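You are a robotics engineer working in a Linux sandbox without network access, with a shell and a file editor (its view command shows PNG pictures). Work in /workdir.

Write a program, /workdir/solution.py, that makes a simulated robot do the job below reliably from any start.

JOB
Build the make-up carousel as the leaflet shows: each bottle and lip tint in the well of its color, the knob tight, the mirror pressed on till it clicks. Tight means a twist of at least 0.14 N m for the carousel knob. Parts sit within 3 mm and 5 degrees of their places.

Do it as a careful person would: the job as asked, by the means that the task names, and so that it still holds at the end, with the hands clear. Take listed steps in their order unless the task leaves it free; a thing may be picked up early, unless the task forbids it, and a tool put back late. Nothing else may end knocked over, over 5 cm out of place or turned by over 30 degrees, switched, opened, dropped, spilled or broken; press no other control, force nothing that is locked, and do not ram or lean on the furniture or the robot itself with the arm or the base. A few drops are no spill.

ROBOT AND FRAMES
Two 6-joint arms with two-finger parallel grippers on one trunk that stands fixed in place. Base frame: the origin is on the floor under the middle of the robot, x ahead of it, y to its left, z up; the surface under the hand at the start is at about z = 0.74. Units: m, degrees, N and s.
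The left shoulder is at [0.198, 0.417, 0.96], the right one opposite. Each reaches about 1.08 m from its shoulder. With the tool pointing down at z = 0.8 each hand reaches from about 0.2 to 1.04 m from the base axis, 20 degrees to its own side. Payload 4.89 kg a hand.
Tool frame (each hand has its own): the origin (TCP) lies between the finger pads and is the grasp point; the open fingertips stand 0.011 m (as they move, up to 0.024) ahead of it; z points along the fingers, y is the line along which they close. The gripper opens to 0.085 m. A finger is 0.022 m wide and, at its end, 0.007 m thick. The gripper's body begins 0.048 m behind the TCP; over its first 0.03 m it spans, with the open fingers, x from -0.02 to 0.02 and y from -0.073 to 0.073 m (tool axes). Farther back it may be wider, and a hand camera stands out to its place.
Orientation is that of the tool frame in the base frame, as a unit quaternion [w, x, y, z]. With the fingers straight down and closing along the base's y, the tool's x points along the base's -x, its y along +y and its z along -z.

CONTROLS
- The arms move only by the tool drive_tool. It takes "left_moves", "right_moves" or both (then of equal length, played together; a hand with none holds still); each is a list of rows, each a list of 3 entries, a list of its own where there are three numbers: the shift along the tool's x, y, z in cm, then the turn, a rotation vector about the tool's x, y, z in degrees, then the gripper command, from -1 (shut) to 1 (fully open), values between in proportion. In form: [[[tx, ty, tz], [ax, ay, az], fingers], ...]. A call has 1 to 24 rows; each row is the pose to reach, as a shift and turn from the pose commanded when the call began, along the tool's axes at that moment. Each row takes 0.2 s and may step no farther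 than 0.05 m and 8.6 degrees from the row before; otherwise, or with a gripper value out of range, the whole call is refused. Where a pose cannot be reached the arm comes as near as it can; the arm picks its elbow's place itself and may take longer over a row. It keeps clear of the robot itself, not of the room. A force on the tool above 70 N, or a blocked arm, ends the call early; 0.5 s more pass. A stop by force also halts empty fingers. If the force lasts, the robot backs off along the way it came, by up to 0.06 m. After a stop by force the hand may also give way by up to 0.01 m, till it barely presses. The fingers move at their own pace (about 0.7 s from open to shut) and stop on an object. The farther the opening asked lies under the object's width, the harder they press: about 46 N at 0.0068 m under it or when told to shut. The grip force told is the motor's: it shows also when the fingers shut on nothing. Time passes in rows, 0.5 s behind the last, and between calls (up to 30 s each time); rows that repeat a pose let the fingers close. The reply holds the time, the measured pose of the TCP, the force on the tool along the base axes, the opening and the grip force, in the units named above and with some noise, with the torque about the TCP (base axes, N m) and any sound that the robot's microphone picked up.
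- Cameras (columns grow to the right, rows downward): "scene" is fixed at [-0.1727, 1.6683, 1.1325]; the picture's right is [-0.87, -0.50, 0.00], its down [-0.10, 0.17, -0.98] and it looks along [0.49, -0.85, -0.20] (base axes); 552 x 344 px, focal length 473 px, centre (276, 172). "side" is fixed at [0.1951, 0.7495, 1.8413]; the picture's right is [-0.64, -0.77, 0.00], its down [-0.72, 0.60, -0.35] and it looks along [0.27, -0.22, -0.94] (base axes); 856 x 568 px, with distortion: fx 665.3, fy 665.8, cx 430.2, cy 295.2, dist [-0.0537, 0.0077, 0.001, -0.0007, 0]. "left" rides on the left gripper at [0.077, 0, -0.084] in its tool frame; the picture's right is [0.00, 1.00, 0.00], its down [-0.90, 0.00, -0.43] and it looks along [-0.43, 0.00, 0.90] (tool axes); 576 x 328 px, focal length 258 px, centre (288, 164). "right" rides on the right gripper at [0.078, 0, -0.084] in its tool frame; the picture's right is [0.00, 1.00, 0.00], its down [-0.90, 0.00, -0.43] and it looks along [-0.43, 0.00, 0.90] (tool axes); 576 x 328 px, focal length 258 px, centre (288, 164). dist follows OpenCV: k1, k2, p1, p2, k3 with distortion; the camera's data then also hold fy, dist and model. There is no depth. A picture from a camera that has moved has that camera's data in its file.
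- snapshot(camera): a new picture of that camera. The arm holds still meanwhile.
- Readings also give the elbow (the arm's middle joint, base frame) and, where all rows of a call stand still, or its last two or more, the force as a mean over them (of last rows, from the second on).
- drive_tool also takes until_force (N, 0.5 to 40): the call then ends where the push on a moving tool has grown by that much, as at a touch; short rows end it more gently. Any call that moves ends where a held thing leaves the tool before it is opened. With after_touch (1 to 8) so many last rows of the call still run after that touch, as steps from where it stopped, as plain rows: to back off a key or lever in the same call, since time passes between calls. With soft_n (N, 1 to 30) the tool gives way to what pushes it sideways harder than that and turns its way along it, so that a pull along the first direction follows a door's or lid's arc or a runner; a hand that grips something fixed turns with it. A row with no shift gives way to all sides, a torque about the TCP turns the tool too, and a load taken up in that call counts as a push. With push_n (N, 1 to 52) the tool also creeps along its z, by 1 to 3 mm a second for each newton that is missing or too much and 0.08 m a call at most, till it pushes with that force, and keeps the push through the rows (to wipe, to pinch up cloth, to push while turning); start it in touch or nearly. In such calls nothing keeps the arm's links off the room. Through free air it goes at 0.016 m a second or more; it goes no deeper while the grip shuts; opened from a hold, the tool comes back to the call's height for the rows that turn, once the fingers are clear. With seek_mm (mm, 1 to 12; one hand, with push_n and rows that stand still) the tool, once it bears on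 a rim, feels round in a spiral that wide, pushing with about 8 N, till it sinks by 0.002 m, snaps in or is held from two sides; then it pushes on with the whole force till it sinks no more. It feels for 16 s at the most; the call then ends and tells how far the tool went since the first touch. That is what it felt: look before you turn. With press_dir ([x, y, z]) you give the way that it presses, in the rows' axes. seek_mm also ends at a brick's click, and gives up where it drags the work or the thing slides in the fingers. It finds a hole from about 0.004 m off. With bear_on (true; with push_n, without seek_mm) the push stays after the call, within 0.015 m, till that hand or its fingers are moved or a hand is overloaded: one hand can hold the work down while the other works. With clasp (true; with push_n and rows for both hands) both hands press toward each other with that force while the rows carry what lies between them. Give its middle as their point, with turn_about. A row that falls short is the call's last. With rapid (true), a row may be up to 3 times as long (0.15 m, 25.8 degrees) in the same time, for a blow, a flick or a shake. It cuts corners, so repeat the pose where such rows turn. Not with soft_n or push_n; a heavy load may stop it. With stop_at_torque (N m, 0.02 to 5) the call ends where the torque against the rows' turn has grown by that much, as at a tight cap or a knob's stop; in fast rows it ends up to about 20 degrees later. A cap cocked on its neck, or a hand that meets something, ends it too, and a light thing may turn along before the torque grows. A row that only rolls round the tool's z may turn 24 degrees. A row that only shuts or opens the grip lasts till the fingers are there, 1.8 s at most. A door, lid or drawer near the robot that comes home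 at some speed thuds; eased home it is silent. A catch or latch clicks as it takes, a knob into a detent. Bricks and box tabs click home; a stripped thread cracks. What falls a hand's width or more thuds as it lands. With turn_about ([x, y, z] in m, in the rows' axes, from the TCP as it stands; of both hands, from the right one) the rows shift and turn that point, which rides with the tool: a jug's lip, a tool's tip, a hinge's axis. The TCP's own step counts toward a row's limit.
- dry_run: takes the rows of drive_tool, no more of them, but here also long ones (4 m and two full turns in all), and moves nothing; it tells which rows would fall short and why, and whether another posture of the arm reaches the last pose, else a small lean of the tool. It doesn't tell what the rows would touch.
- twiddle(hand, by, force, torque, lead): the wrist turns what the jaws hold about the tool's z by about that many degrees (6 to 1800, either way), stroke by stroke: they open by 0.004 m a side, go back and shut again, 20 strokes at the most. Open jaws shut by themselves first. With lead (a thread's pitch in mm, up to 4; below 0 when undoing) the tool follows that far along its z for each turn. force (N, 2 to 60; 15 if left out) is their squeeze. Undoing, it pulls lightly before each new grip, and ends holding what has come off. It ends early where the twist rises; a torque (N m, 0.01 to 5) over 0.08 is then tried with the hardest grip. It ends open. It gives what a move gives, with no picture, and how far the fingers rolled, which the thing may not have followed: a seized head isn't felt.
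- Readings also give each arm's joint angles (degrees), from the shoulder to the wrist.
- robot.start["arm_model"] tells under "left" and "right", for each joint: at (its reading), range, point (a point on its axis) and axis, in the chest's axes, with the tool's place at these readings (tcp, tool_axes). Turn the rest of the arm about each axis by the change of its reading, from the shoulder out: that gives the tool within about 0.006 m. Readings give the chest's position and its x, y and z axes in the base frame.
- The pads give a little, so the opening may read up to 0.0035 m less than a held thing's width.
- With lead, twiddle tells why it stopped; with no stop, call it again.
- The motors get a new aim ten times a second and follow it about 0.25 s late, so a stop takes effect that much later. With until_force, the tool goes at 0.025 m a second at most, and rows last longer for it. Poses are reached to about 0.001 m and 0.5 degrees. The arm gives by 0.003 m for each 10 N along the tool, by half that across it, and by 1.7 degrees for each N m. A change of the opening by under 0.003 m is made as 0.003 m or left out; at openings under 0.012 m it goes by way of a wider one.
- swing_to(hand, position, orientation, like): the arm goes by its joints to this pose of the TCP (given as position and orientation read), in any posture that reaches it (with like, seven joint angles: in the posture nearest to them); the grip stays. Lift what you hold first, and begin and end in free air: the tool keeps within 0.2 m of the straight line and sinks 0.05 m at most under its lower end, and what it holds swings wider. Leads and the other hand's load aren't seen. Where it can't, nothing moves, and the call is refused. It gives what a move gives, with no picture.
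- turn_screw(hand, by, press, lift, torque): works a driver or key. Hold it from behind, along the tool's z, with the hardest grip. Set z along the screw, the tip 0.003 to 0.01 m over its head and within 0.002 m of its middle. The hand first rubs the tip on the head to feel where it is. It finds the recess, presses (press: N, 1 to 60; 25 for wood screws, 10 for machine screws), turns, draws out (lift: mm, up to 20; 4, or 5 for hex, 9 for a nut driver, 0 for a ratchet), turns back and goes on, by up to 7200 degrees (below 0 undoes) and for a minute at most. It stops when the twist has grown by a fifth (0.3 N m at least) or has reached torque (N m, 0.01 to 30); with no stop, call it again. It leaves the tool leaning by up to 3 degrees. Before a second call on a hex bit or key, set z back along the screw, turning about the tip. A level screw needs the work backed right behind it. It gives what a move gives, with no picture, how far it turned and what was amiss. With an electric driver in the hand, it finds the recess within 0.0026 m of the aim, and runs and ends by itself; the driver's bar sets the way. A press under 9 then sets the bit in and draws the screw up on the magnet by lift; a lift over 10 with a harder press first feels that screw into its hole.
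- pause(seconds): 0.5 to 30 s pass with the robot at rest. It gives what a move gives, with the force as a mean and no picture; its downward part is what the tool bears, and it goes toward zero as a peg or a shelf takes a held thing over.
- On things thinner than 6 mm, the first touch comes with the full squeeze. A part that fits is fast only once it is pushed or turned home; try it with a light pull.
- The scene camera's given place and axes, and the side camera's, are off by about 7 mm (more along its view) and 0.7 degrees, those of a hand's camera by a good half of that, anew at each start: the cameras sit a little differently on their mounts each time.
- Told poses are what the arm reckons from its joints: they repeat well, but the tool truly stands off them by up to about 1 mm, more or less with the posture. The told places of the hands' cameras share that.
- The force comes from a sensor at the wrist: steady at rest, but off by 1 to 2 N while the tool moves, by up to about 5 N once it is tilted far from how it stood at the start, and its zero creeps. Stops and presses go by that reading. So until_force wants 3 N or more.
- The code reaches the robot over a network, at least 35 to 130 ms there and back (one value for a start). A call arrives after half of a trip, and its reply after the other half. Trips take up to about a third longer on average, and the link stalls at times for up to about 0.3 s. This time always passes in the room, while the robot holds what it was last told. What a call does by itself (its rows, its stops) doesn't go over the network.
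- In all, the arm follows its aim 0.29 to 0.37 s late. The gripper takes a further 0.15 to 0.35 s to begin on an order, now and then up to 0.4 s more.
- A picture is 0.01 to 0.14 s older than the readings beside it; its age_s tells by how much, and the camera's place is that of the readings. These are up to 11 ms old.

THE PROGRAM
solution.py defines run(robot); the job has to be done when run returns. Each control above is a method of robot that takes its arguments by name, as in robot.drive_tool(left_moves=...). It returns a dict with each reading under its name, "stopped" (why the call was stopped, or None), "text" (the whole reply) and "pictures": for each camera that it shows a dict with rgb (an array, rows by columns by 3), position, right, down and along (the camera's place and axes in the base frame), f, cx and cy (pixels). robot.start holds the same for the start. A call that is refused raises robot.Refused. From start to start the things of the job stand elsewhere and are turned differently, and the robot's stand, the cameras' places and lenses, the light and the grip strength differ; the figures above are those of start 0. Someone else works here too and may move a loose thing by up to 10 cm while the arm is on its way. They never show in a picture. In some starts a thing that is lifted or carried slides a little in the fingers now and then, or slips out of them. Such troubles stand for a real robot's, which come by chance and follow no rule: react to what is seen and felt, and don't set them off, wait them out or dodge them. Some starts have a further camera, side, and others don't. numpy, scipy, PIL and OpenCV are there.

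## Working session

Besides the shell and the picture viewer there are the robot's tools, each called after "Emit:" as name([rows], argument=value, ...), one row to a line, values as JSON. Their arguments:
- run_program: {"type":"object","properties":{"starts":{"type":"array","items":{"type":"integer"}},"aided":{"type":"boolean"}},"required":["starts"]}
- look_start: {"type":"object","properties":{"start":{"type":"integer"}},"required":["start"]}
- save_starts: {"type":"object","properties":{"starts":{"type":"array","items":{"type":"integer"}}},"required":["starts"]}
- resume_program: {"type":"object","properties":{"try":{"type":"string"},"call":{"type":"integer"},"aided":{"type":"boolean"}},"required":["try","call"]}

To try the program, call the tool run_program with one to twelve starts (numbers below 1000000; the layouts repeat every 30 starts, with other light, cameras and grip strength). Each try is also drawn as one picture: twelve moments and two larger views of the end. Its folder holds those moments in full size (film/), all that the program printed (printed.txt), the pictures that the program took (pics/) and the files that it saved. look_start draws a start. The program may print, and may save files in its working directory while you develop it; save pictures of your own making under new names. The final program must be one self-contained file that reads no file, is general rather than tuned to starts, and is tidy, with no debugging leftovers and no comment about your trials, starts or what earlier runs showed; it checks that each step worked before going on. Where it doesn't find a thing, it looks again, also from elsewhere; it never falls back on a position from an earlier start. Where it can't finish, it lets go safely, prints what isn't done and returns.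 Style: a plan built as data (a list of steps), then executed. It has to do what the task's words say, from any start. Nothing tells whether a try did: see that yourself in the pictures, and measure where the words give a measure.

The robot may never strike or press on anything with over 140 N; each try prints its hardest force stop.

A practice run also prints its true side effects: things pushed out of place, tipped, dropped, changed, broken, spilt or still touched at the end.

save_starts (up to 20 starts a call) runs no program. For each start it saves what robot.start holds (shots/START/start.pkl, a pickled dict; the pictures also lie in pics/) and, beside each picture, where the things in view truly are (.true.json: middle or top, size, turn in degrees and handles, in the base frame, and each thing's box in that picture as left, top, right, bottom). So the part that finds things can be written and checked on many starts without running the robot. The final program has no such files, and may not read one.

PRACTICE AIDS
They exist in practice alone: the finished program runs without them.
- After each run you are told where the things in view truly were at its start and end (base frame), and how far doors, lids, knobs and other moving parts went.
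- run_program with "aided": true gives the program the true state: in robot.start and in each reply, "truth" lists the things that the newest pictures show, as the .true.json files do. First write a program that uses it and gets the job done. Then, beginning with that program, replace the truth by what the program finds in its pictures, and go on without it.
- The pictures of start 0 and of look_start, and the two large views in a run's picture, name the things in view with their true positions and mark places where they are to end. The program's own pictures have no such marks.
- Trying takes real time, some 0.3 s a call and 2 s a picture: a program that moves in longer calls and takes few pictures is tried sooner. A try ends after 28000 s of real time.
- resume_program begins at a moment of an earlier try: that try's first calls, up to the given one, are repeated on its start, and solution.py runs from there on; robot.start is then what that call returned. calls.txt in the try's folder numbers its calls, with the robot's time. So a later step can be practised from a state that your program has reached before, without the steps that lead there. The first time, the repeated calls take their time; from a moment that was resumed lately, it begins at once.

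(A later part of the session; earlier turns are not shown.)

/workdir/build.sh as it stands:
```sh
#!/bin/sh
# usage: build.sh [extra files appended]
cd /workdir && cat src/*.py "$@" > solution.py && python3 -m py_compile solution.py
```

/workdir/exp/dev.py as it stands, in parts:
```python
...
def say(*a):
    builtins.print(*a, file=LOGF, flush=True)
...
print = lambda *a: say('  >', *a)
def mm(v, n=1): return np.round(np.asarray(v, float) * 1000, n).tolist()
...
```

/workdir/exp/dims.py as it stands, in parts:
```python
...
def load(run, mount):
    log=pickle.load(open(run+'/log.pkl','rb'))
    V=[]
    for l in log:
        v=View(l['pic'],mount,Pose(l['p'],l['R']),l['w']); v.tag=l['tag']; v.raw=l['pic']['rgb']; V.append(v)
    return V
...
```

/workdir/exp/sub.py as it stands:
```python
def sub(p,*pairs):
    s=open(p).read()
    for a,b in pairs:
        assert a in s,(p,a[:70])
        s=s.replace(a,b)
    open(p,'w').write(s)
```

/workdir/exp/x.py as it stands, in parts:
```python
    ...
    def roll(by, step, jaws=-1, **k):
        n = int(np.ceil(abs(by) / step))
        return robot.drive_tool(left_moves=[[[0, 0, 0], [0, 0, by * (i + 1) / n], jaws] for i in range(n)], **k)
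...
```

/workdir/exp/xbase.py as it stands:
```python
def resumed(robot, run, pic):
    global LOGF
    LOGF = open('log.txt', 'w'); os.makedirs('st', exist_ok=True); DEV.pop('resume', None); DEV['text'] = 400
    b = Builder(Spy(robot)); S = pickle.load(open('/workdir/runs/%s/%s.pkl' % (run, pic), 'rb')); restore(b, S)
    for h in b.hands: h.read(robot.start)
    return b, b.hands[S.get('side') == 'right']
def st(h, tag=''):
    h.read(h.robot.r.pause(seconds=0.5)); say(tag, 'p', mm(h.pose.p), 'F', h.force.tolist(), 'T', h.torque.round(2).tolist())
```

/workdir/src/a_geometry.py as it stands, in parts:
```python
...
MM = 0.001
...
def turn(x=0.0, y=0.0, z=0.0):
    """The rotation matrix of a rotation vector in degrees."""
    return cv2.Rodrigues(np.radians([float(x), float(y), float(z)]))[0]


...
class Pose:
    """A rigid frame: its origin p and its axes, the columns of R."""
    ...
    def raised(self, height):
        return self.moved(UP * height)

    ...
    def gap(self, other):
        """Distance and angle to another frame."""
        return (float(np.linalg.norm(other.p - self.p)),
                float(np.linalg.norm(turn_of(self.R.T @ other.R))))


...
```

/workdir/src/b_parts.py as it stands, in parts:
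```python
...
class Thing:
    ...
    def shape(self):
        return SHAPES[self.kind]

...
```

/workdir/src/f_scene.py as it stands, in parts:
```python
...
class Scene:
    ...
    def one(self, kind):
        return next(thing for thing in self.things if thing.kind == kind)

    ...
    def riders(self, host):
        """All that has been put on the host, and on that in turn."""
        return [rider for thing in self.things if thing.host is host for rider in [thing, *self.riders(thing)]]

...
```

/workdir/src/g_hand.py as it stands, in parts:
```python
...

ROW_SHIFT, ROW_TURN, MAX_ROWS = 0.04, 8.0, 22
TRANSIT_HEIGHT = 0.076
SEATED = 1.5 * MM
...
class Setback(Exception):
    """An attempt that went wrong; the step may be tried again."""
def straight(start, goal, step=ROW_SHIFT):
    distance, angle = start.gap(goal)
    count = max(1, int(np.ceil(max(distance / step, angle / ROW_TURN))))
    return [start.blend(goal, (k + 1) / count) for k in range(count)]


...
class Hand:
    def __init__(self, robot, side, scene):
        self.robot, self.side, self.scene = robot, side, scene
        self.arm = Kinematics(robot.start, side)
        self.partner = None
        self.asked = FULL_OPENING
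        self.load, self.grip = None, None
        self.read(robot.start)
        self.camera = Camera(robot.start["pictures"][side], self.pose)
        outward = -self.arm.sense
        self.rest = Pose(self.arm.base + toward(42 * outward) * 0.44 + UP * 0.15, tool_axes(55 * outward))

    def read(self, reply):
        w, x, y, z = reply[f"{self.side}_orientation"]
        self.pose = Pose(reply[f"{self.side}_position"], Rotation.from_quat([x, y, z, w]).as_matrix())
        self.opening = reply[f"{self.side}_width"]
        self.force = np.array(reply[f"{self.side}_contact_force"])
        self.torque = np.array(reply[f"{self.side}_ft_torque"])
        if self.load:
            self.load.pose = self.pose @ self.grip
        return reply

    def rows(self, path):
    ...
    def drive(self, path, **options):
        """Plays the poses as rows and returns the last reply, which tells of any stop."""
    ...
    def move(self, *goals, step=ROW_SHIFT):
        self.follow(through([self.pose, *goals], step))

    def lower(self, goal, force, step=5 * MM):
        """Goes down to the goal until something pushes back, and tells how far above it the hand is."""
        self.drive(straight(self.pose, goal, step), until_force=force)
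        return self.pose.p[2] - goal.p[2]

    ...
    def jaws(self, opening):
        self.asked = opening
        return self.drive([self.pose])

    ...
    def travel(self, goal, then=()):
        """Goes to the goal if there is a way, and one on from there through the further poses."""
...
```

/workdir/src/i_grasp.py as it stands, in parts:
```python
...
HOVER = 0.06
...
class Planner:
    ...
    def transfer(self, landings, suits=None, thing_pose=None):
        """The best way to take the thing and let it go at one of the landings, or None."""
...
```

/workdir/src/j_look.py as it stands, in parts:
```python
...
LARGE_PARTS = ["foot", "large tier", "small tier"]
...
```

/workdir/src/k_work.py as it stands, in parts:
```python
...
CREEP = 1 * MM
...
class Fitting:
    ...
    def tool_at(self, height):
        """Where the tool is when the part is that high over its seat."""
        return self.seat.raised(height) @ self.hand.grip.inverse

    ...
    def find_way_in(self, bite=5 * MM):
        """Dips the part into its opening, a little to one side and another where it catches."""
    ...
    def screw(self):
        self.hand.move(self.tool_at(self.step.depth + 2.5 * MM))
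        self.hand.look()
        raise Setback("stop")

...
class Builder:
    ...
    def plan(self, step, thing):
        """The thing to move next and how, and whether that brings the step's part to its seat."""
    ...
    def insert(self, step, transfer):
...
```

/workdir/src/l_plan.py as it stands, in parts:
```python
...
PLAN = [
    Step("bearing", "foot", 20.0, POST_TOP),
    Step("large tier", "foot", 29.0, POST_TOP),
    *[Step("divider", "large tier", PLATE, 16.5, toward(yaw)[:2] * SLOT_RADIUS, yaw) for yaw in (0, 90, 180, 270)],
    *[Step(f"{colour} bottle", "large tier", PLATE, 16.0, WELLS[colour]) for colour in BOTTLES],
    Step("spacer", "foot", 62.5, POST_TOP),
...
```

```bash
cd /workdir; cat src/k_work.py src/l_plan.py; cat exp/dev.py exp/xbase.py exp/x.py exp/ov.py; cat dev.json
```

```text
# ---------------------------------------------------------------------------
# Taking parts and putting them in their places
# ---------------------------------------------------------------------------

TOUCH = 5.0
CREEP = 1 * MM
LOOK_HEIGHT = 0.03
ATTEMPTS = 8
DIPS = [np.zeros(3)] * 2 + [toward(137.5 * k) * 0.45 * k ** 0.5 * MM for k in range(1, 14)]


@dataclass(frozen=True)
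class Step:
    """A part and its seat, in millimetres and degrees in the frame of its host.

    entry: the height at which its underside first meets the host.
    yaw: its turn, if that matters; like: the part that it is to be turned like.
    finish: what is done once it touches. spare: how far above its seat it is let go.
    """
    kind: str
    host: str
    height: float
    entry: float
    at: tuple = (0.0, 0.0)
    yaw: float = None
    like: str = None
    finish: str = "slide"
    spare: float = 0.0

    def seat(self, scene):
        host = scene.one(self.host).pose
        axes = scene.one(self.like).pose.R if self.like else host.R @ turn(z=self.yaw or 0.0)
        return Pose(host @ (np.append(self.at, self.height) * MM), axes)

    @property
    def depth(self):
        return (self.entry - self.height) * MM

    def landings(self, scene):
        seat, rise = self.seat(scene).raised(self.spare * MM), self.depth + LOOK_HEIGHT
        if self.like and SHAPES[self.kind].symmetry == 180:
            return [Landing(seat @ Pose(R=turn(z=yaw)), rise, 40.0 * (yaw > 0)) for yaw in range(0, 180, 45)]
        return [Landing(seat, rise, spin_cost=40.0 * bool(self.like))]

    def suits(self, grasp):
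        """A part to be screwed on has to be held on the tool's axis."""
        return self.finish != "screw" or (grasp.tool.tilt > 179 and np.hypot(*grasp.tool.p[:2]) < 0.1 * MM)


class Fitting:
    """The last stretch of a held part's way, from just over its host to its seat."""

    def __init__(self, step, transfer, lookout):
        self.step, self.hand, self.lookout, self.scene = step, transfer.hand, lookout, lookout.scene
        self.spin = step.seat(self.scene).inverse @ transfer.goal.raised(-step.spare * MM)
        host = self.scene.one(step.host)
        tiers = [rider for rider in self.scene.riders(self.scene.one("foot")) if rider.kind in LARGE_PARTS]
        self.marks = [host] if host in tiers else tiers[-1:] + [host]
        self.views = []

    @property
    def seat(self):
        return self.step.seat(self.scene) @ self.spin

    def tool_at(self, height):
        """Where the tool is when the part is that high over its seat."""
        return self.seat.raised(height) @ self.hand.grip.inverse

    @property
    def height(self):
        return self.hand.pose.p[2] - self.tool_at(0.0).p[2]

    def look(self):
        self.views.append(self.hand.look())
        self.lookout.follow_load(self.hand, self.views[-1])
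        for mark in self.marks:
            self.lookout.follow_host(mark, self.views, self.hand.load)

    def line_up(self):
        hand, depth = self.hand, self.step.depth
        if self.marks[-1].shape.symmetry == 0:
            self.views += hand.look_from_both_sides(self.marks[0])
            hand.move(self.tool_at(depth + LOOK_HEIGHT))
        self.look()
        hand.move(self.tool_at(depth + 0.015), step=0.015)
        hand.lower(self.tool_at(depth + 4 * MM), TOUCH)
        self.look()

    def find_way_in(self, bite=5 * MM):
        """Dips the part into its opening, a little to one side and another where it catches."""
        hand, depth = self.hand, self.step.depth
        for offset in DIPS:
            hand.move(self.tool_at(depth + 2.5 * MM).moved(offset))
            if hand.lower(self.tool_at(depth - bite).moved(offset), 3.5, CREEP) < bite / 2:
                return
            hand.move(hand.pose.raised(5 * MM))
            self.views = []
            self.look()
        raise Setback(f"the {self.step.kind} does not go in")

    def slide(self):
        """Lowers the part to its seat, and presses it there if it is a tight fit."""
        hand, spare = self.hand, self.step.spare * MM
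        self.find_way_in()
        goal = hand.pose.raised(spare - self.height)
        if self.height > spare + 8 * MM:
            hand.lower(goal.raised(4 * MM), TOUCH)
        hand.lower(goal.raised(0.0 if spare else -3 * MM), 3.5, CREEP)
        if self.height > spare + SEATED:
            hand.press_down(goal)
        print(self.step.kind, "left", mm(self.height))
        if self.height > spare + 2 * SEATED:
            raise Setback(f"the {self.step.kind} does not go home")

    def screw(self):
        self.hand.move(self.tool_at(self.step.depth + 2.5 * MM))
        self.hand.look()
        raise Setback("stop")

    def press(self):
        self.hand.move(self.tool_at(self.step.depth + 2.5 * MM))
        self.hand.look()
        raise Setback("stop")


class Builder:
    def __init__(self, robot):
        self.robot, self.scene = robot, Scene()
        self.hands = left, right = [Hand(robot, side, self.scene) for side in ("left", "right")]
        left.partner, right.partner = right, left
        self.lookout = Lookout(self.scene, self.hands)

    def direct(self, step, thing, pose=None, without=()):
        """The best transfer straight to the seat, sparing the second hand where the first does well."""
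        options = []
        for hand in self.hands:
            if not options or options[0].cost > 50:
                planner = Planner(hand, thing, without)
                options += filter(None, [planner.transfer(step.landings(self.scene), step.suits, pose)])
        return min(options, key=lambda option: option.cost + 15 * (not option.hand.camera.calibrated), default=None)

    def detour(self, thing, will_do):
        """A transfer to a free spot on the tray from which the job can go on."""
        for hand in self.hands:
            planner = Planner(hand, thing)
            for rest, landings in planner.rests():
                transfer = planner.transfer(landings)
                if transfer and will_do(rest):
                    return transfer
        return None

    def plan(self, step, thing):
        """The thing to move next and how, and whether that brings the step's part to its seat."""
        transfer = self.direct(step, thing)
        if transfer:
            return thing, transfer, True
        transfer = self.detour(thing, lambda rest: self.direct(step, thing, rest))
        if transfer:
            return thing, transfer, False
        raise Setback(f"there is no way to take the {thing.kind}")

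    def attempt(self, step):
        scene, lookout = self.scene, self.lookout
        if not scene.loose(step.kind):
            lookout.find(step.kind)
        thing = min(scene.loose(step.kind), key=lambda each: flat_distance(each.pose.p, self.hands[0].arm.base))
        if thing.pose.tilt > 2 or thing.kind in ("bearing", "knob"):
            hand = lookout.nearest_hand(thing.middle)
            lookout.calibrate(hand)
            lookout.inspect(hand, thing)
        thing, transfer, final = self.plan(step, thing)
        lookout.calibrate(transfer.hand)
        self.take(thing, transfer)
        if final:
            self.insert(step, transfer)
        else:
            self.set_down(transfer)
        return final

    def take(self, thing, transfer):
        hand, grasp = transfer.hand, transfer.grasp
        thing.pose, hand.asked = transfer.source, grasp.opening
        tool = thing.pose @ grasp.tool
        if not hand.travel(tool.raised(HOVER), then=[tool]):
            raise Setback(f"no way to the {thing.kind}")
        views = [hand.look()]
        self.lookout.confirm(thing, views)
        views += hand.look_from_both_sides(thing)
        self.lookout.confirm(thing, views)
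        tool = thing.pose @ grasp.tool
        hand.move(tool.raised(HOVER))
        if hand.lower(tool.raised(2 * MM), TOUCH + 2) > 2 * MM:
            raise Setback(f"something is in the way of the {thing.kind}")
        views.append(hand.look())
        self.lookout.confirm(thing, views)
        hand.move(thing.pose @ grasp.tool)
        off = (thing.pose @ grasp.tool).inverse @ hand.pose.p
        grip = Pose(-off * [1, 0, 1]) @ grasp.tool.inverse
        hand.jaws(0.0)
        if abs(hand.opening + 1.5 * MM - grasp.width) > 3 * MM:
            raise Setback(f"the fingers have missed the {thing.kind}")
        hand.load, hand.grip = thing, grip
        hand.move(hand.pose.raised(0.025), step=0.01)
        self.lookout.follow_load(hand, hand.look())

    def let_go(self, transfer, rise):
        hand = transfer.hand
        hand.load = None
        hand.jaws(transfer.grasp.opening)
        hand.move(hand.pose.raised(rise), step=0.02)

    def set_down(self, transfer):
        hand = transfer.hand
        tool = transfer.goal @ hand.grip.inverse
        if not hand.travel(tool.raised(0.03), then=[tool]):
            raise Setback(f"no way to set the {hand.load.kind} down")
        hand.lower(tool.raised(4 * MM), TOUCH)
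        hand.lower(tool.raised(-3 * MM), 3.0, CREEP)
        thing = hand.load
        self.let_go(transfer, HOVER)
        if thing.pose.tilt < 45:
            spot = np.append(thing.pose.p[:2], self.scene.level)
            thing.pose = Pose(spot, turn_onto(thing.pose.axis, UP) @ thing.pose.R)

    def insert(self, step, transfer):
        hand, scene = transfer.hand, self.scene
        fitting = Fitting(step, transfer, self.lookout)
        if not hand.travel(fitting.tool_at(step.depth + LOOK_HEIGHT), then=[fitting.tool_at(0.0)]):
            raise Setback(f"no way to the {step.host}")
        thing = hand.load
        fitting.line_up()
        getattr(fitting, step.finish)()
        thing.host, thing.pose = scene.one(step.host), fitting.seat
        self.let_go(transfer, step.depth + LOOK_HEIGHT)

    def perform(self, step):
        for _ in range(ATTEMPTS):
            if self.attempt(step):
                return


# ---------------------------------------------------------------------------
# The job, in the leaflet's order
# ---------------------------------------------------------------------------

POST_TOP = 160.5

PLAN = [
    Step("bearing", "foot", 20.0, POST_TOP),
    Step("large tier", "foot", 29.0, POST_TOP),
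    *[Step("divider", "large tier", PLATE, 16.5, toward(yaw)[:2] * SLOT_RADIUS, yaw) for yaw in (0, 90, 180, 270)],
    *[Step(f"{colour} bottle", "large tier", PLATE, 16.0, WELLS[colour]) for colour in BOTTLES],
    Step("spacer", "foot", 62.5, POST_TOP),
    Step("small tier", "foot", 108.5, POST_TOP, like="large tier"),
    Step("washer", "foot", 146.5, POST_TOP, spare=4.0),
    Step("knob", "foot", 148.0, POST_TOP, finish="screw"),
    *[Step(f"{colour} tint", "small tier", PLATE, 16.0, WELLS[colour]) for colour in TINTS],
    Step("mirror", "knob", 19.5, 29.3, like="small tier", finish="press"),
]


def run(robot):
    builder = Builder(robot)
    builder.lookout.survey()
    for step in PLAN:
        builder.perform(step)


# ======================= dev harness (not part of the solution) =======================
import pickle, json, os, time, traceback, glob, sys
DEV = json.load(open('/workdir/dev.json'))
WALL = {}; LOGF = None; T0 = time.time()
def say(*a):
    builtins.print(*a, file=LOGF, flush=True)
import builtins
print = lambda *a: say('  >', *a)
def mm(v, n=1): return np.round(np.asarray(v, float) * 1000, n).tolist()
class Spy:
    def __init__(s, robot, n=0):
        s.r, s.n, s.start, s.Refused, s.truth, s.t = robot, n, robot.start, robot.Refused, None, 0
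    def __getattr__(s, name):
        f = getattr(s.r, name)
        def g(**k):
            s.n += 1
            t0 = time.time(); rep = f(**k); WALL[name] = WALL.get(name, 0) + time.time() - t0
            s.t = rep.get('time_s', s.t)
            if rep.get('truth'): s.truth = rep['truth']
            opts = {a: b for a, b in k.items() if 'moves' not in a and a != 'press_dir'}
            side = 'right' if 'right_moves' in k or k.get('hand') == 'right' else 'left'
            if name not in ('snapshot', 'dry_run') and (opts or rep.get('stopped') or abs(rep[side + '_contact_force'][2]) > 9 or 'sound' in rep['text']):
                txt = [l for l in rep['text'].split('\n') if not l.startswith(('left_', 'right_', 'chest', 'time_s', 'truth')) and 'joints allow' not in l]
                say('    #%d %s %s z=%.1f F=%s w=%.1f | %s' % (s.n, name[:5], opts, rep[side + '_position'][2] * 1e3, rep[side + '_contact_force'], rep[side + '_width'] * 1e3, ' '.join(txt).replace('the force on the tool changed by as much as was asked; the commanded pose now lies on the row\'s line, as far along as the tool got', 'TOUCH').replace(' (left hand)', '')[:DEV.get('text', 160)]))
            return rep
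        return g
def plain(P): return None if P is None else (P.p, P.R)
def state_of(b):
    T = b.scene.things; ix = lambda t: T.index(t) if t in T else None
    return dict(things=[(t.kind, plain(t.pose), t.score, ix(t.host)) for t in T], tray=(plain(b.scene.tray), b.scene.tray_half), leaflet=b.scene.leaflet,
                hands=[((plain(h.camera.given), plain(h.camera.error)), h.camera.tray_colour, h.camera.calibrated, h.asked, ix(h.load), plain(h.grip), plain(h.pose), h.opening) for h in b.hands], seen=b.lookout.last_seen)
def restore(b, S):
    sc = b.scene; sc.things = [Thing(k, Pose(*p), s) for k, p, s, h in S['things']]
    for t, (k, p, s, h) in zip(sc.things, S['things']): t.host = None if h is None else sc.things[h]
    sc.set_tray(Pose(*S['tray'][0]), S['tray'][1]); sc.leaflet = S['leaflet']; b.lookout.last_seen = S['seen']
    for h, (m, c, cal, asked, load, grip, pose, w) in zip(b.hands, S['hands']):
        h.camera.given, h.camera.error, h.camera.tray_colour, h.camera.calibrated, h.asked = Pose(*m[0]), Pose(*m[1]), c, cal, asked
        h.load, h.grip = None if load is None else sc.things[load], grip and Pose(*grip)
def traced(cls, name, after):
    f = getattr(cls, name)
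    def g(self, *a, **k):
        fin = after(self, *a, **k)
        try: r = f(self, *a, **k)
        except Setback as e: say('  !', name, e); raise
        fin(r); return r
    setattr(cls, name, g)
def delta(frame, a, b): return '%s %s' % (mm(frame.R.T @ (b.p - a.p), 2), np.round(frame.R.T @ turn_of(b.R @ a.R.T), 1).tolist())
def t_accept(self, thing, seen):
    say('  seen', thing.kind, '%.2f' % seen.score, delta(B.cur.pose, thing.pose, seen.pose), 't%.0f' % seen.pose.tilt); return lambda r: 0
def t_host(self, host, views, *a, **k):
    p = host.pose; return lambda r: say('  host', host.kind, np.round(r, 2), delta(B.cur.pose, p, host.pose))
def t_load(self, hand, *a, **k):
    g = hand.grip; return lambda r: say('  load', r if r is None else np.round(r, 2), delta(Pose(), g, hand.grip), 'w%.1f' % (hand.opening * 1e3))
def t_take(self, thing, tr):
    g = tr.grasp; B.cur = tr.hand
    say('  take #%d' % B.robot.n, thing.kind, tr.hand.side, 'c%.0f lean %.0f world %.0f/%.0f tip %s gap %.0f' % (tr.cost, -np.degrees(np.arctan2(g.tool.R[2, 0], -g.tool.R[2, 2])), 180 - (tr.source @ g.tool).tilt, 180 - (tr.goal @ g.tool).tilt, mm(g.tool @ (UP * tip_reach(g.width)), 0), g.gap * 1e3)); return lambda r: 0
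def t_look(self):
    def fin(v):
        B.cur = self; B.shots += 1
        pickle.dump(dict(state_of(B), side=self.side, call=B.robot.n), open('st/%03d.pkl' % B.shots, 'wb')); say('  pic', B.shots) if DEV.get('pics') else 0
    return fin
def checkpoint(b, i):
    b.hands[0].read(b.robot.pause(seconds=0.5))
    pickle.dump(dict(state_of(b), call=b.robot.n), open('cp%02d.pkl' % i, 'wb'))
    say('CP %d call %d t=%.0f cpu=%.0f pic=%d' % (i, b.robot.n, b.robot.t, time.process_time(), b.shots), PLAN[i].kind if i < len(PLAN) else '')
def t_perform(self, step):
    i = [k for k, s in enumerate(PLAN) if s is step][0]
    if i > DEV.get('until', 99): raise KeyboardInterrupt
    if i != DEV.get('step'): checkpoint(self, i)
    return lambda r: 0
_run, _init = run, Builder.__init__
def b_init(self, robot):
    global B
    if DEV.get('resume'): robot.start = dict(robot.start, pictures=pickle.load(open('/workdir/runs/%s/start.pkl' % DEV['resume'], 'rb')))
    pickle.dump(robot.start['pictures'], open('start.pkl', 'wb'))
    _init(self, robot); B = self; self.cur, self.shots = self.hands[0], 0
    if DEV.get('resume'):
        S = pickle.load(open('/workdir/runs/%s/cp%02d.pkl' % (DEV['resume'], DEV['step']), 'rb')); restore(self, S); robot.n = S['call']
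        self.lookout.survey = lambda: None
        perform, done = self.perform, PLAN[:DEV['step']] + [PLAN[i] for i in DEV.get('skip', [])]
        self.perform = lambda step: None if any(step is s for s in done) else perform(step)
Builder.__init__ = b_init
for c, n, f in ((Lookout, 'accept', t_accept), (Lookout, 'follow_host', t_host), (Lookout, 'follow_load', t_load), (Builder, 'take', t_take), (Hand, 'look', t_look), (Builder, 'perform', t_perform)):
    traced(c, n, f)
def run(robot):
    global LOGF
    LOGF = open('log.txt', 'w'); os.makedirs('st', exist_ok=True)
    try: _run(Spy(robot))
    except KeyboardInterrupt: pass
    except Exception: say(traceback.format_exc()[-400:] if not isinstance(sys.exception(), Setback) else ''); builtins.print('EXC', traceback.format_exc()[-60:])
    say('END t=%.0f cpu=%.0f wall=%.0f' % (B.robot.t, time.process_time(), time.time() - T0), {k: round(v) for k, v in WALL.items()})

def resumed(robot, run, pic):
    global LOGF
    LOGF = open('log.txt', 'w'); os.makedirs('st', exist_ok=True); DEV.pop('resume', None); DEV['text'] = 400
    b = Builder(Spy(robot)); S = pickle.load(open('/workdir/runs/%s/%s.pkl' % (run, pic), 'rb')); restore(b, S)
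    for h in b.hands: h.read(robot.start)
    return b, b.hands[S.get('side') == 'right']
def st(h, tag=''):
    h.read(h.robot.r.pause(seconds=0.5)); say(tag, 'p', mm(h.pose.p), 'F', h.force.tolist(), 'T', h.torque.round(2).tolist())

def run(robot):
    robot.start['pictures'] = pickle.load(open('/workdir/runs/021_start1/start.pkl', 'rb'))
    b, h = resumed(robot, '021_start1', 'st/047')
    base = b.scene.one('foot').pose.p[2]; grip = h.grip; h.load = None
    def tell(tag, r):
        h.read(r); say(tag, 'z %.1f' % (((h.pose @ grip).p[2] - base) * 1e3), 'F', h.force.tolist(), 'Tz', h.torque[2], 'roll', r['left_joint angles'][-1], 'w', h.opening, 't', r['time_s'], 'wall %.0f' % (time.time() - T0), r['stopped'] or '')
        return r
    def roll(by, step, jaws=-1, **k):
        n = int(np.ceil(abs(by) / step))
        return robot.drive_tool(left_moves=[[[0, 0, 0], [0, 0, by * (i + 1) / n], jaws] for i in range(n)], **k)
    h.lower(h.pose.raised(-0.016), 3.0, CREEP); r = tell('touch', robot.pause(seconds=0.5))
    for k in range(9):
        r = tell('fwd', roll(r['left_joint angles'][-1] + 165, 23.5, push_n=3, stop_at_torque=0.07))
        if r['stopped']: break
        h.jaws(0.040); r = roll(-330, 23.5, jaws=2 * .04 / .085 - 1); r = tell('shut', h.jaws(0))
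    tell('rest', robot.pause(seconds=0.5))
    for k in range(12):
        r = tell('step', roll(3, 3, push_n=15))
        if abs(h.torque[2]) > 0.27: break
    tell('rest', robot.pause(seconds=1)); h.jaws(0.042); tell('open', robot.pause(seconds=0.5)); h.move(h.pose.raised(0.04)); h.look()
# usage: ov.py run "[pic numbers]" cols scale [crop x0,y0,x1,y1] [nodraw]
from lib import *
def load_state(run,n):
    S=pickle.load(open(f'/workdir/runs/{run}/st/{n:03d}.pkl','rb'))
    T=[Thing(k,Pose(*p),s) for k,p,s,h in S['things']]
    for t,x in zip(T,S['things']): t.host=None if x[3] is None else T[x[3]]
    m,c,cal,asked,load,grip,pose,w=S['hands'][S['side']=='right']
    fs=[f for f in sorted(glob.glob(f'/workdir/runs/{run}/pics/*.png')) if f.endswith(('left.png','right.png')) and '/000_' not in f]
    f=fs[n-1+len(fs)-len(glob.glob(f'/workdir/runs/{run}/st/*.pkl'))]
    pic=json.load(open(f[:-4]+'.json')); pic['rgb']=cv2.imread(f)[:,:,::-1].copy()
    cam=Camera(pic,Pose(*pose)); cam.given,cam.error,cam.tray_colour=Pose(*m[0]),Pose(*m[1]),c
    v=View(pic['rgb'],cam,Pose(*pose),w,None if load is None else T[load],grip and Pose(*grip)); v.raw=pic['rgb']
    return v,T,S
if __name__=='__main__':
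    run=glob.glob('/workdir/runs/'+sys.argv[1]+'*')[0].split('/')[-1]; sc=float(sys.argv[4]); ims=[]
    for n in eval(sys.argv[2]):
        v,T,S=load_state(run,n); v.raw=(255*(v.raw/255.)**0.8).astype(np.uint8)
        im=overlay(v,[] if len(sys.argv)>6 else T,sc)
        if len(sys.argv)>5 and sys.argv[5]!='-':
            x0,y0,x1,y1=(np.array(eval(sys.argv[5]))*sc).astype(int); im=im[y0:y1,x0:x1].copy()
        cv2.putText(im,str(n),(3,14),0,0.5,(0,255,255),1); ims.append(im)
    sheet(ims,int(sys.argv[3]),'/workdir/pics/a.png')
{"until":13,"text":120,"resume":"019_start1","step":2,"skip":[2,3,4,5,7,8,9]}
```

```bash
cd /workdir; ls runs | tail -8; ./lg 023 170 | tail -42; grep -h "load" runs/019_start1/log.txt runs/020_start1/log.txt | tail -12; ls runs/023_start1; python3 - <<'E'
import pickle
s=pickle.load(open('/workdir/shots/1/start.pkl','rb'))
print([k for k in s])
for side in ('left','right'):
    m=s['arm_model'][side]; print(side,m['axis'][-1],m['tool_axes'],m['range'][-1])
E
```

```text
016_start1
017_start1
018_start1
019_start1
020_start1
021_start1
022_start1
023_start1
#1 uf3.0 z=933.4 F=[0.2,0.8,0.1] w=29.3 | r 8: TOUCH
touch z 155.3 F [-0.2,0.6,-0.1] Tz 0 roll -3.6 w 0.0293 t 406.2 wall 12 
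fwd z 154.8 F [-0.2,1.3,2.6] Tz 0.03 roll -165.4 w 0.0293 t 409.0 wall 22 
shut z 154.1 F [0,1.8,0.3] Tz 0 roll 164.9 w 0.0297 t 415.5 wall 30 
fwd z 152.8 F [-0.4,1.3,2.7] Tz 0.01 roll -165.2 w 0.0297 t 420.9 wall 53 
shut z 151.9 F [0.1,2.2,0.4] Tz -0.01 roll 165.0 w 0.0299 t 427.2 wall 62 
fwd z 150.7 F [-0.6,0.9,2.8] Tz 0.01 roll -165.2 w 0.0299 t 434.0 wall 86 
shut z 149.9 F [-0.7,0.1,0] Tz 0 roll 165.1 w 0.0293 t 440.5 wall 94 
fwd z 148.8 F [-0.6,0.6,2.2] Tz 0.01 roll -165.0 w 0.0293 t 445.5 wall 113 
shut z 148.0 F [-0.5,0.8,0.2] Tz -0.02 roll 164.9 w 0.0297 t 451.9 wall 121 
fwd z 146.9 F [-0.2,0.7,2.1] Tz 0.01 roll -164.9 w 0.0297 t 457.2 wall 141 
shut z 146.1 F [-1.0,0.1,0.1] Tz 0 roll 165.0 w 0.0299 t 463.6 wall 149 
fwd z 145.3 F [-0.6,0.9,2.6] Tz 0.01 roll -165.1 w 0.0299 t 469.4 wall 171 
shut z 144.1 F [-0.4,0.5,0.2] Tz 0.02 roll 164.8 w 0.0293 t 475.8 wall 178 
fwd z 143.1 F [0.4,1.1,0.5] Tz -0.12 roll -162.4 w 0.0293 t 480.4 wall 197 r 15 (left hand): the torque grew by the amount asked; the commanded pose is now the measured o
rest z 143.1 F [-0.1,0.7,0] Tz -0.11 roll -162.1 w 0.0293 t 481.5 wall 201 
step z 143.1 F [-2.5,1.3,11.0] Tz 0.13 roll -164.6 w 0.0293 t 482.4 wall 204 
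step z 143.1 F [-2.7,1.7,13.7] Tz 0.16 roll -167.7 w 0.0293 t 483.3 wall 208 
step z 143.0 F [-2.8,1.1,15.6] Tz 0.19 roll -170.5 w 0.0293 t 484.2 wall 211 
step z 143.0 F [-2.3,1.0,13.7] Tz 0.22 roll -173.7 w 0.0293 t 485.2 wall 215 
step z 143.0 F [-2.2,4.5,15.8] Tz 0.22 roll -174.7 w 0.0293 t 486.1 wall 219 
step z 143.0 F [-4.0,6.7,15.6] Tz 0.19 roll -174.8 w 0.0293 t 487.0 wall 223 
step z 143.0 F [-1.1,8.7,15.3] Tz 0.12 roll -175.3 w 0.0293 t 487.9 wall 226 
step z 143.0 F [-1.3,8.8,14.9] Tz 0.13 roll -175.2 w 0.0293 t 488.8 wall 229 
step z 143.0 F [-1.0,8.5,15.0] Tz 0.15 roll -175.2 w 0.0293 t 489.7 wall 232 
step z 143.0 F [-0.9,8.6,15.1] Tz 0.16 roll -175.2 w 0.0293 t 490.6 wall 236 
step z 143.0 F [-0.9,8.7,15.0] Tz 0.15 roll -175.2 w 0.0293 t 491.6 wall 239 
step z 143.0 F [-0.6,8.3,15.0] Tz 0.13 roll -175.3 w 0.0293 t 492.5 wall 242 
rest z 143.0 F [-0.1,8.3,14.8] Tz 0.12 roll -175.3 w 0.0293 t 494.3 wall 248 
open z 143.0 F [-0.6,0.6,0.2] Tz -0.01 roll -175.3 w 0.0425 t 497.7 wall 255 
  load 0.0 [-0.01, 0.01, -0.09] [-0.1, -0.0, 0.5] w24.9
  load 0.0 [-0.01, -0.33, 0.16] [-0.1, 0.0, 0.2] w24.0
  load 0.0 [0.01, -0.0, 0.05] [-0.1, 0.0, 0.1] w24.0
  load 0.69 [2.56, 0.38, 1.16] [-0.4, 2.4, 0.1] w4.0
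  load 0.68 [0.11, -0.19, -1.55] [0.4, 0.2, 0.1] w4.0
  load 0.71 [2.0, -0.17, -1.78] [0.1, 1.9, 0.3] w4.0
  load 0.72 [0.01, 0.16, 0.0] [-0.0, 0.0, 0.1] w4.0
  load 0.78 [0.01, -0.05, 0.01] [0.0, 0.0, -0.2] w4.0
  load 0.82 [0.0, -0.1, 0.01] [0.0, 0.0, 0.1] w4.0
  load 0.78 [5.95, 0.31, 3.51] [0.2, 5.7, 0.1] w4.0
  load 0.53 [-0.01, 0.25, -0.02] [0.1, -0.0, 0.7] w4.0
  load 0.5 [-0.0, -0.06, -0.01] [-0.0, -0.0, -0.2] w4.0
calls.txt
film
film.png
log.txt
printed.txt
solution.py
st
start.pkl
['stopped', 'text', 'time_s', 'left_position', 'left_orientation', 'left_contact_force', 'left_ft_torque', 'left_width', 'left_grip_force', 'left_joint angles', 'left_elbow', 'right_position', 'right_orientation', 'right_contact_force', 'right_ft_torque', 'right_width', 'right_grip_force', 'right_joint angles', 'right_elbow', 'chest position', 'chest axes', 'pictures', 'arm_model']
left [0.0007, 0.0005, 1.0] [[-1.0, 0.0013, 0.0007], [0.0013, 1.0, -0.0005], [-0.0007, -0.0005, -1.0]] [-175.0, 175.0]
right [-0.0003, 0.0013, -1.0] [[-1.0, -0.0001, 0.0003], [-0.0001, 1.0, 0.0013], [-0.0003, 0.0013, -1.0]] [-175.0, 175.0]
```

```bash
cd /workdir; cat exp/sub.py; python3 - <<'E'
import sys; sys.path.insert(0,'exp')
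from sub import sub
sub('src/g_hand.py',
('''        self.torque = np.array(reply[f"{self.side}_ft_torque"])
''','''        self.twist = reply[f"{self.side}_ft_torque"][2]
        self.clicks += "click" in reply["text"]
'''),
('''        self.load, self.grip = None, None
        self.read(robot.start)
''','''        self.load, self.grip = None, None
        self.clicks = 0
        self.read(robot.start)
'''),
('''        self.opening = reply[f"{self.side}_width"]
''','''        self.opening = reply[f"{self.side}_width"]
        self.roll_left = ROLL_LIMIT + self.arm.sense * -reply[f"{self.side}_joint angles"][-1]
'''),
('''    def look(self):
        picture''','''    def roll(self, degrees, step, **options):
        """Turns the tool about its own axis, clockwise as seen from behind it, as far as one call goes."""
        count = int(np.ceil(abs(degrees) / step))
        turns = (degrees * np.arange(1, count + 1) / count)[:MAX_ROWS]
        return self.read(self.robot.drive_tool(**self.rows([self.pose @ Pose(R=turn(z=each)) for each in turns]),
                                               **options))

    def regrip(self, opening):
        """Takes a new hold of a knob with the wrist rolled back, and tells the twist felt with open fingers."""
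        held, back = self.pose, self.roll_left - 2 * ROLL_LIMIT
        self.jaws(opening)
        self.roll(back, ROW_ROLL)
        self.drive([held @ Pose(R=turn(z=back))] * 2)
        idle = self.twist
        self.jaws(0.0)
        return idle

    def look(self):
        picture'''),
('''ROW_SHIFT, ROW_TURN, MAX_ROWS = 0.04, 8.0, 22
''','''ROW_SHIFT, ROW_TURN, ROW_ROLL, MAX_ROWS = 0.04, 8.0, 23.5, 22
ROLL_LIMIT = 165.0
'''))
sub('src/k_work.py',
('''    def screw(self):
        self.hand.move(self.tool_at(self.step.depth + 2.5 * MM))
        self.hand.look()
        raise Setback("stop")

    def press(self):
        self.hand.move(self.tool_at(self.step.depth + 2.5 * MM))
        self.hand.look()
        raise Setback("stop")
''','''    def screw(self):
        """Sets the knob on the thread, runs it down stroke by stroke and tightens it."""
        hand = self.hand
        self.find_way_in()
        hand.lower(self.tool_at(SEATED), 3.0, CREEP)
        hand.load, idle = None, hand.twist
        for _ in range(STROKES):
            if hand.roll_left < 60:
                idle = hand.regrip(self.opening)
            pace = ROW_ROLL if self.height > 3 * MM else 15.0
            print("stroke", mm(self.height), hand.roll_left, hand.twist)
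            if hand.roll(hand.roll_left, pace, push_n=3, stop_at_torque=0.06)["stopped"]:
                break
        if hand.roll_left < 60:
            idle = hand.regrip(self.opening)
        for _ in range(14):
            hand.roll(3.0, 3.0, push_n=15)
            print("twist", hand.twist, idle)
            if hand.twist - idle > TIGHT:
                return
        raise Setback("the knob does not get tight")

    def press(self):
        """Pushes the part onto its pin till it clicks."""
        hand, clicks = self.hand, self.hand.clicks
        hand.move(self.tool_at(self.step.depth + 2.5 * MM))
        hand.look()
        hand.lower(self.tool_at(-3 * MM), 3.5, CREEP)
        for _ in range(10):
            print("press", mm(self.height), hand.force.tolist(), hand.clicks - clicks)
            if hand.force[2] > 50 or hand.clicks > clicks:
                break
            hand.drive([hand.pose.raised(-2 * MM)])
        hand.lower(hand.pose.raised(-0.012), 6.0, 2 * MM)
'''),
('''ATTEMPTS = 8
''','''ATTEMPTS = 8
STROKES, TIGHT = 16, 0.21
'''),
('''        host = self.scene.one(step.host)
        tiers = [rider for rider in self.scene.riders(self.scene.one("foot")) if rider.kind in LARGE_PARTS]
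        self.marks = [host] if host in tiers else tiers[-1:] + [host]
''','''        self.opening = transfer.grasp.opening
        foot = self.scene.one("foot")
        self.marks = [part for part in [foot, *self.scene.riders(foot)] if part.kind in LARGE_PARTS][-1:]
        if step.host == "knob":
            self.marks.append(self.scene.one("knob"))
'''),
('''        if self.marks[-1].shape.symmetry == 0:
''','''        if self.step.host in ("foot", "knob"):
'''))
E
python3 - <<'E'
import pickle
s=pickle.load(open('/workdir/shots/1/start.pkl','rb'))
for side in ('left','right'):
    m=s['arm_model'][side]; print(side,m['axis'][0])
print(s['text'][-400:])
E
```

```text
def sub(p,*pairs):
    s=open(p).read()
    for a,b in pairs:
        assert a in s,(p,a[:70])
        s=s.replace(a,b)
    open(p,'w').write(s)
left [0.0, 0.0, -1.0]
right [0.0, 0.0, 1.0]
51]
right_position: [0.5576, -0.0583, 1.0086]
right_orientation: [0.0, 0.0, 1.0, 0.001]
right_contact_force: [0.0, 0.0, 0.0]
right_ft_torque: [0.0, 0.0, 0.0]
right_width: 0.0851
right_grip_force: 0.0
right_joint angles: [23.4, 17.2, 0.0, 89.9, 107.2, 89.9, 23.4]
right_elbow: [0.173, -0.3639, 1.3662]
chest position: [0.0001, 0.0, 0.96]
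chest axes: [[1.0, 0.0, 0.0], [0.0, 1.0, 0.0], [0.0, 0.0, 1.0]]
```

```bash
cd /workdir; grep CP runs/021_start1/log.txt; echo '{"until":18,"text":200,"resume":"021_start1","step":13}' > dev.json; ./build.sh exp/dev.py
```

```text
CP 6 call 137 t=205 cpu=0 pic=0 red bottle
CP 10 call 163 t=238 cpu=3 pic=7 spacer
CP 11 call 195 t=287 cpu=15 pic=16 small tier
CP 12 call 227 t=328 cpu=19 pic=25 washer
CP 13 call 258 t=365 cpu=24 pic=34 knob
```

Emit:
resume_program(try="021_start1", call=258, aided=true)

```text
start 1: the program ran to its end; ended at 505 s after 77 calls; force stops 0; side effects: none; picture: runs/024_start1/film.png
truly, at the start (base frame, m): carousel foot middle [0.774, 0.16, 0.829], turned -135.0 degrees; turntable bearing middle [0.735, 0.388, 0.752], turned -163.0 degrees; large carousel tier middle [0.95, 0.315, 0.765], turned -135.0 degrees; carousel divider middle [0.509, -0.064, 0.773], turned -135.0 degrees; carousel divider middle [0.535, -0.089, 0.773], turned -135.0 degrees; carousel divider middle [0.56, -0.115, 0.773], turned -135.0 degrees; carousel divider middle [0.585, -0.14, 0.773], turned -135.0 degrees; red nail lacquer middle [0.675, 0.244, 0.779], turned 154.0 degrees; teal nail lacquer middle [0.887, 0.516, 0.779], turned 167.0 degrees; yellow nail lacquer middle [0.716, 0.283, 0.779], turned -133.0 degrees; blue nail lacquer middle [0.876, 0.439, 0.779], turned -135.0 degrees; carousel spacer middle [0.561, 0.006, 0.771], turned -160.0 degrees; small carousel tier middle [0.682, -0.003, 0.767], turned -135.0 degrees; pink lip tint middle [0.387, 0.017, 0.781], turned 138.0 degrees; orange lip tint middle [0.615, 0.273, 0.781], turned 146.0 degrees; purple lip tint middle [0.438, 0.074, 0.781], turned -111.0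 degrees
truly, at the end (base frame, m): carousel foot middle [0.774, 0.16, 0.829], turned -135.0 degrees; large carousel tier middle [0.774, 0.16, 0.794], turned 161.0 degrees; carousel divider middle [0.509, -0.064, 0.773], turned -135.0 degrees; carousel divider middle [0.535, -0.089, 0.773], turned -135.0 degrees; carousel divider middle [0.56, -0.115, 0.773], turned -135.0 degrees; carousel divider middle [0.586, -0.14, 0.773], turned -135.0 degrees; red nail lacquer middle [0.715, 0.133, 0.813], turned 134.0 degrees; teal nail lacquer middle [0.887, 0.516, 0.779], turned 167.0 degrees; yellow nail lacquer middle [0.716, 0.283, 0.779], turned -133.0 degrees; blue nail lacquer middle [0.876, 0.439, 0.779], turned -135.0 degrees; carousel spacer middle [0.774, 0.16, 0.834], turned -143.0 degrees; small carousel tier middle [0.774, 0.16, 0.876], turned 161.0 degrees; pink lip tint middle [0.388, 0.017, 0.781], turned 138.0 degrees; orange lip tint middle [0.615, 0.273, 0.781], turned 146.0 degrees; purple lip tint middle [0.438, 0.074, 0.781], turned -111.0 degrees; brown lip tint middle [0.821, 0.282, 0.781], turned -60.0 degrees
EXC )
<run_path>.Setback: the left arm fell short: out of reach
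```

```bash
cd /workdir; ./lg 024 200 | tail -50
```

```text
seen knob 0.72 [0.17,-0.04,-0.12] [0,0,0] t0
take #267 knob left c15 lean -0 world 0/0 tip [0,0,6.0] gap 6
seen knob 0.70 [-0.02,-0.31,0.13] [0,0,0] t0
seen knob 0.69 [-0.16,0.09,0.24] [0,0,0] t0
#276 uf7.0 z=779.4 F=[-0.1,0.4,0.4] w=41.6 | 
seen knob 0.68 [-0.06,0.08,-0.19] [0,0,0] t0
> merits [0.52,0.47,0.42,0.39] slide 0
load 0.67 [-0.02,-0.07,-0.07] [0,0,0] w29.3
> merits [0.48,0.44,0.4,0.36] slide 0.5
load 0.64 [-0.01,0.02,0.19] [0,0,0] w29.3
host small tier 0.69 [-0.16,0.08,-0.15] [0,0,-0.2]
#291 uf5.0 z=942.4 F=[-0.3,0.7,-0.1] w=29.3 | 
> merits [0.48,0.44,0.4,0.37] slide 0
load 0.65 [-0.01,0.02,0.03] [0,0,0] w29.3
host small tier 0.69 [0.05,-0.08,0.01] [0,0,0]
#294 uf3.5 z=935.5 F=[-0.5,0.6,0.5] w=29.3 | r 8: TOUCH
#295 uf3.0 z=935.5 F=[0.1,0.3,1.0] w=29.3 | r 4: TOUCH
> stroke 9.6 161.4 0
#296 {'push_n': 3,'stop_at_torque': 0.06 z=935.0 F=[-0.2,1.2,2.8] w=29.3 | 
> stroke 9.4 330.0 -0.01
#301 {'push_n': 3,'stop_at_torque': 0.06 z=934.1 F=[-0.6,0.6,3.0] w=29.7 | 
> stroke 8.0 330.1 0
#306 {'push_n': 3,'stop_at_torque': 0.06 z=933.0 F=[0.2,0.3,3.1] w=29.9 | 
> stroke 7.4 329.8 -0.02
#311 {'push_n': 3,'stop_at_torque': 0.06 z=931.8 F=[0,-0.2,3.0] w=29.3 | 
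> stroke 5.3 330.0 -0.01
#316 {'push_n': 3,'stop_at_torque': 0.06 z=930.1 F=[-3.7,-0.7,2.8] w=29.7 | 
> stroke 4.1 330.0 0
#321 {'push_n': 3,'stop_at_torque': 0.06 z=928.8 F=[0.2,1.1,3.3] w=29.9 | 
> stroke 3.5 330.2 0.02
#326 {'push_n': 3,'stop_at_torque': 0.06 z=928.1 F=[0.2,1.0,1.0] w=29.7 | r 15: the torque grew by the amount asked; the commanded pose is now the measured one
#331 {'push_n': 15 z=928.2 F=[-2.6,1.5,11.8] w=29.7 | 
> twist 0.16 -0.01
#332 {'push_n': 15 z=928.2 F=[-3.3,1.8,13.5] w=29.7 | 
> twist 0.17 -0.01
#333 {'push_n': 15 z=928.2 F=[-3.6,1.8,15.7] w=29.7 | 
> twist 0.21 -0.01
! perform the left arm fell short: out of reach

END t=505 cpu=4 wall=515 {'dry_run': 1,'drive_tool': 312,'snapshot': 5}
```

```bash
cd /workdir; tail -8 runs/024_start1/calls.txt | cut -c1-420; ls runs/024_start1/film
```

```text
328 496.6 s drive_tool
329 497.8 s drive_tool
330 499.3 s drive_tool
331 500.2 s drive_tool
332 501.1 s drive_tool
333 502.0 s drive_tool
334 503.7 s drive_tool
335 505.3 s drive_tool
00_203s.png
01_228s.png
02_246s.png
03_276s.png
04_291s.png
05_325s.png
06_343s.png
07_382s.png
08_403s.png
09_451s.png
10_479s.png
11_505s.png
```

```bash
cd /workdir; cat > exp/x.py <<'E'
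def run(robot):
    robot.start['pictures'] = pickle.load(open('/workdir/runs/021_start1/start.pkl', 'rb'))
    b, h = resumed(robot, '021_start1', 'cp13')
    k = b.scene.one('knob'); _, tr, _ = b.plan(PLAN[13], k)
    h.asked = tr.grasp.opening; tool = k.pose @ tr.grasp.tool
    h.travel(tool.raised(HOVER)); h.move(tool); h.jaws(0); st(h, 'held')
    for variant in (0, 1):
        for _ in range(3): h.roll(3, 3, push_n=15)
        st(h, 'pushed')
        if variant: say(h.drive([h.pose] * 4, push_n=1)['text'][-200:]); st(h, 'eased')
        say(h.jaws(0.042)['text'][-200:]); st(h, 'open')
        goal = h.pose.raised(0.03); r = h.drive(straight(h.pose, goal, 0.02) + [goal]); say(r['text'][-200:], mm(h.pose.p - goal.p), h.pose.gap(goal)); st(h, 'up')
        h.drive(straight(h.pose, tool) + [tool]); h.jaws(0)
E
python3 - <<'E'
import sys; sys.path.insert(0,'/workdir/exp')
from sub import sub
sub('/workdir/exp/xbase.py',("h.torque.round(2).tolist()","h.twist"))
E
./build.sh exp/dev.py exp/xbase.py exp/x.py
```

```text
(no output)
```

Emit:
resume_program(try="021_start1", call=258, aided=true)

```text
start 1: the program ran to its end; ended at 398 s after 27 calls; force stops 0; side effects: mc knob is still touched; picture: runs/025_start1/film.png
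truly, at the start (base frame, m): carousel foot middle [0.774, 0.16, 0.829], turned -135.0 degrees; turntable bearing middle [0.735, 0.388, 0.752], turned -163.0 degrees; large carousel tier middle [0.95, 0.315, 0.765], turned -135.0 degrees; carousel divider middle [0.509, -0.064, 0.773], turned -135.0 degrees; carousel divider middle [0.535, -0.089, 0.773], turned -135.0 degrees; carousel divider middle [0.56, -0.115, 0.773], turned -135.0 degrees; carousel divider middle [0.585, -0.14, 0.773], turned -135.0 degrees; red nail lacquer middle [0.675, 0.244, 0.779], turned 154.0 degrees; teal nail lacquer middle [0.887, 0.516, 0.779], turned 167.0 degrees; yellow nail lacquer middle [0.716, 0.283, 0.779], turned -133.0 degrees; blue nail lacquer middle [0.876, 0.439, 0.779], turned -135.0 degrees; carousel spacer middle [0.561, 0.006, 0.771], turned -160.0 degrees; small carousel tier middle [0.682, -0.003, 0.767], turned -135.0 degrees; pink lip tint middle [0.387, 0.017, 0.781], turned 138.0 degrees; orange lip tint middle [0.615, 0.273, 0.781], turned 146.0 degrees; purple lip tint middle [0.438, 0.074, 0.781], turned -111.0 degrees
truly, at the end (base frame, m): carousel foot middle [0.774, 0.16, 0.829], turned -135.0 degrees; large carousel tier middle [0.773, 0.16, 0.794], turned 161.0 degrees; carousel divider middle [0.509, -0.064, 0.773], turned -135.0 degrees; carousel divider middle [0.535, -0.089, 0.773], turned -135.0 degrees; carousel divider middle [0.56, -0.115, 0.773], turned -135.0 degrees; carousel divider middle [0.586, -0.14, 0.773], turned -135.0 degrees; red nail lacquer middle [0.714, 0.133, 0.813], turned 135.0 degrees; teal nail lacquer middle [0.887, 0.516, 0.779], turned 167.0 degrees; yellow nail lacquer middle [0.716, 0.283, 0.779], turned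 -133.0 degrees; blue nail lacquer middle [0.876, 0.439, 0.779], turned -135.0 degrees; carousel spacer middle [0.774, 0.16, 0.834], turned -143.0 degrees; small carousel tier middle [0.774, 0.16, 0.876], turned 161.0 degrees; pink lip tint middle [0.388, 0.017, 0.781], turned 138.0 degrees; orange lip tint middle [0.615, 0.273, 0.781], turned 146.0 degrees; purple lip tint middle [0.438, 0.074, 0.781], turned -111.0 degrees; brown lip tint middle [0.821, 0.282, 0.781], turned -60.0 degrees
```

```bash
cd /workdir; ./lg 025 260 | grep -v "^right_\|^chest" | tail -40
```

```text
held p [689.4,330.9,778.0] F [-0.3,0.8,0.2] T 0
#5 {'push_n': 15 z=777.9 F=[-0.9,1.8,13.0] w=29.7 | 
#6 {'push_n': 15 z=777.7 F=[-1.3,1.6,15.4] w=29.7 | 
#7 {'push_n': 15 z=777.7 F=[-0.5,-1.3,15.6] w=29.7 | 
pushed p [690.0,330.0,777.6] F [-1.2,-1.2,15.6] T 0.07

left joints allow a turn about the tool's z of: [130.0,-210.0]
open p [689.9,330.0,777.6] F [-0.5,0.5,0.1] T 0

left joints allow a turn about the tool's z of: [130.0,-210.0]
up p [689.0,330.4,801.5] F [-0.3,0.3,-0.3] T -0.02
#12 {'push_n': 15 z=777.3 F=[-3.8,0.7,13.0] w=29.7 | 
#13 {'push_n': 15 z=776.9 F=[0.6,-0.4,14.3] w=29.7 | 
#14 {'push_n': 15 z=776.9 F=[-2.4,0.5,16.6] w=29.7 | 
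pushed p [689.9,330.8,776.9] F [-2.9,0.7,16.8] T 0.01
#15 {'push_n': 1 z=777.0 F=[-0.9,0.5,0.6] w=29.7 | 

left joints allow a turn about the tool's z of: [130.0,-210.0]
eased p [689.8,330.7,777.0] F [-0.7,0.5,0.7] T 0.01

left joints allow a turn about the tool's z of: [130.0,-210.0]
open p [689.8,330.7,777.0] F [-0.7,0.8,0.3] T 0

left joints allow a turn about the tool's z of: [130.0,-210.0]
up p [689.1,330.7,806.7] F [-0.5,0.5,0.1] T -0.02
```

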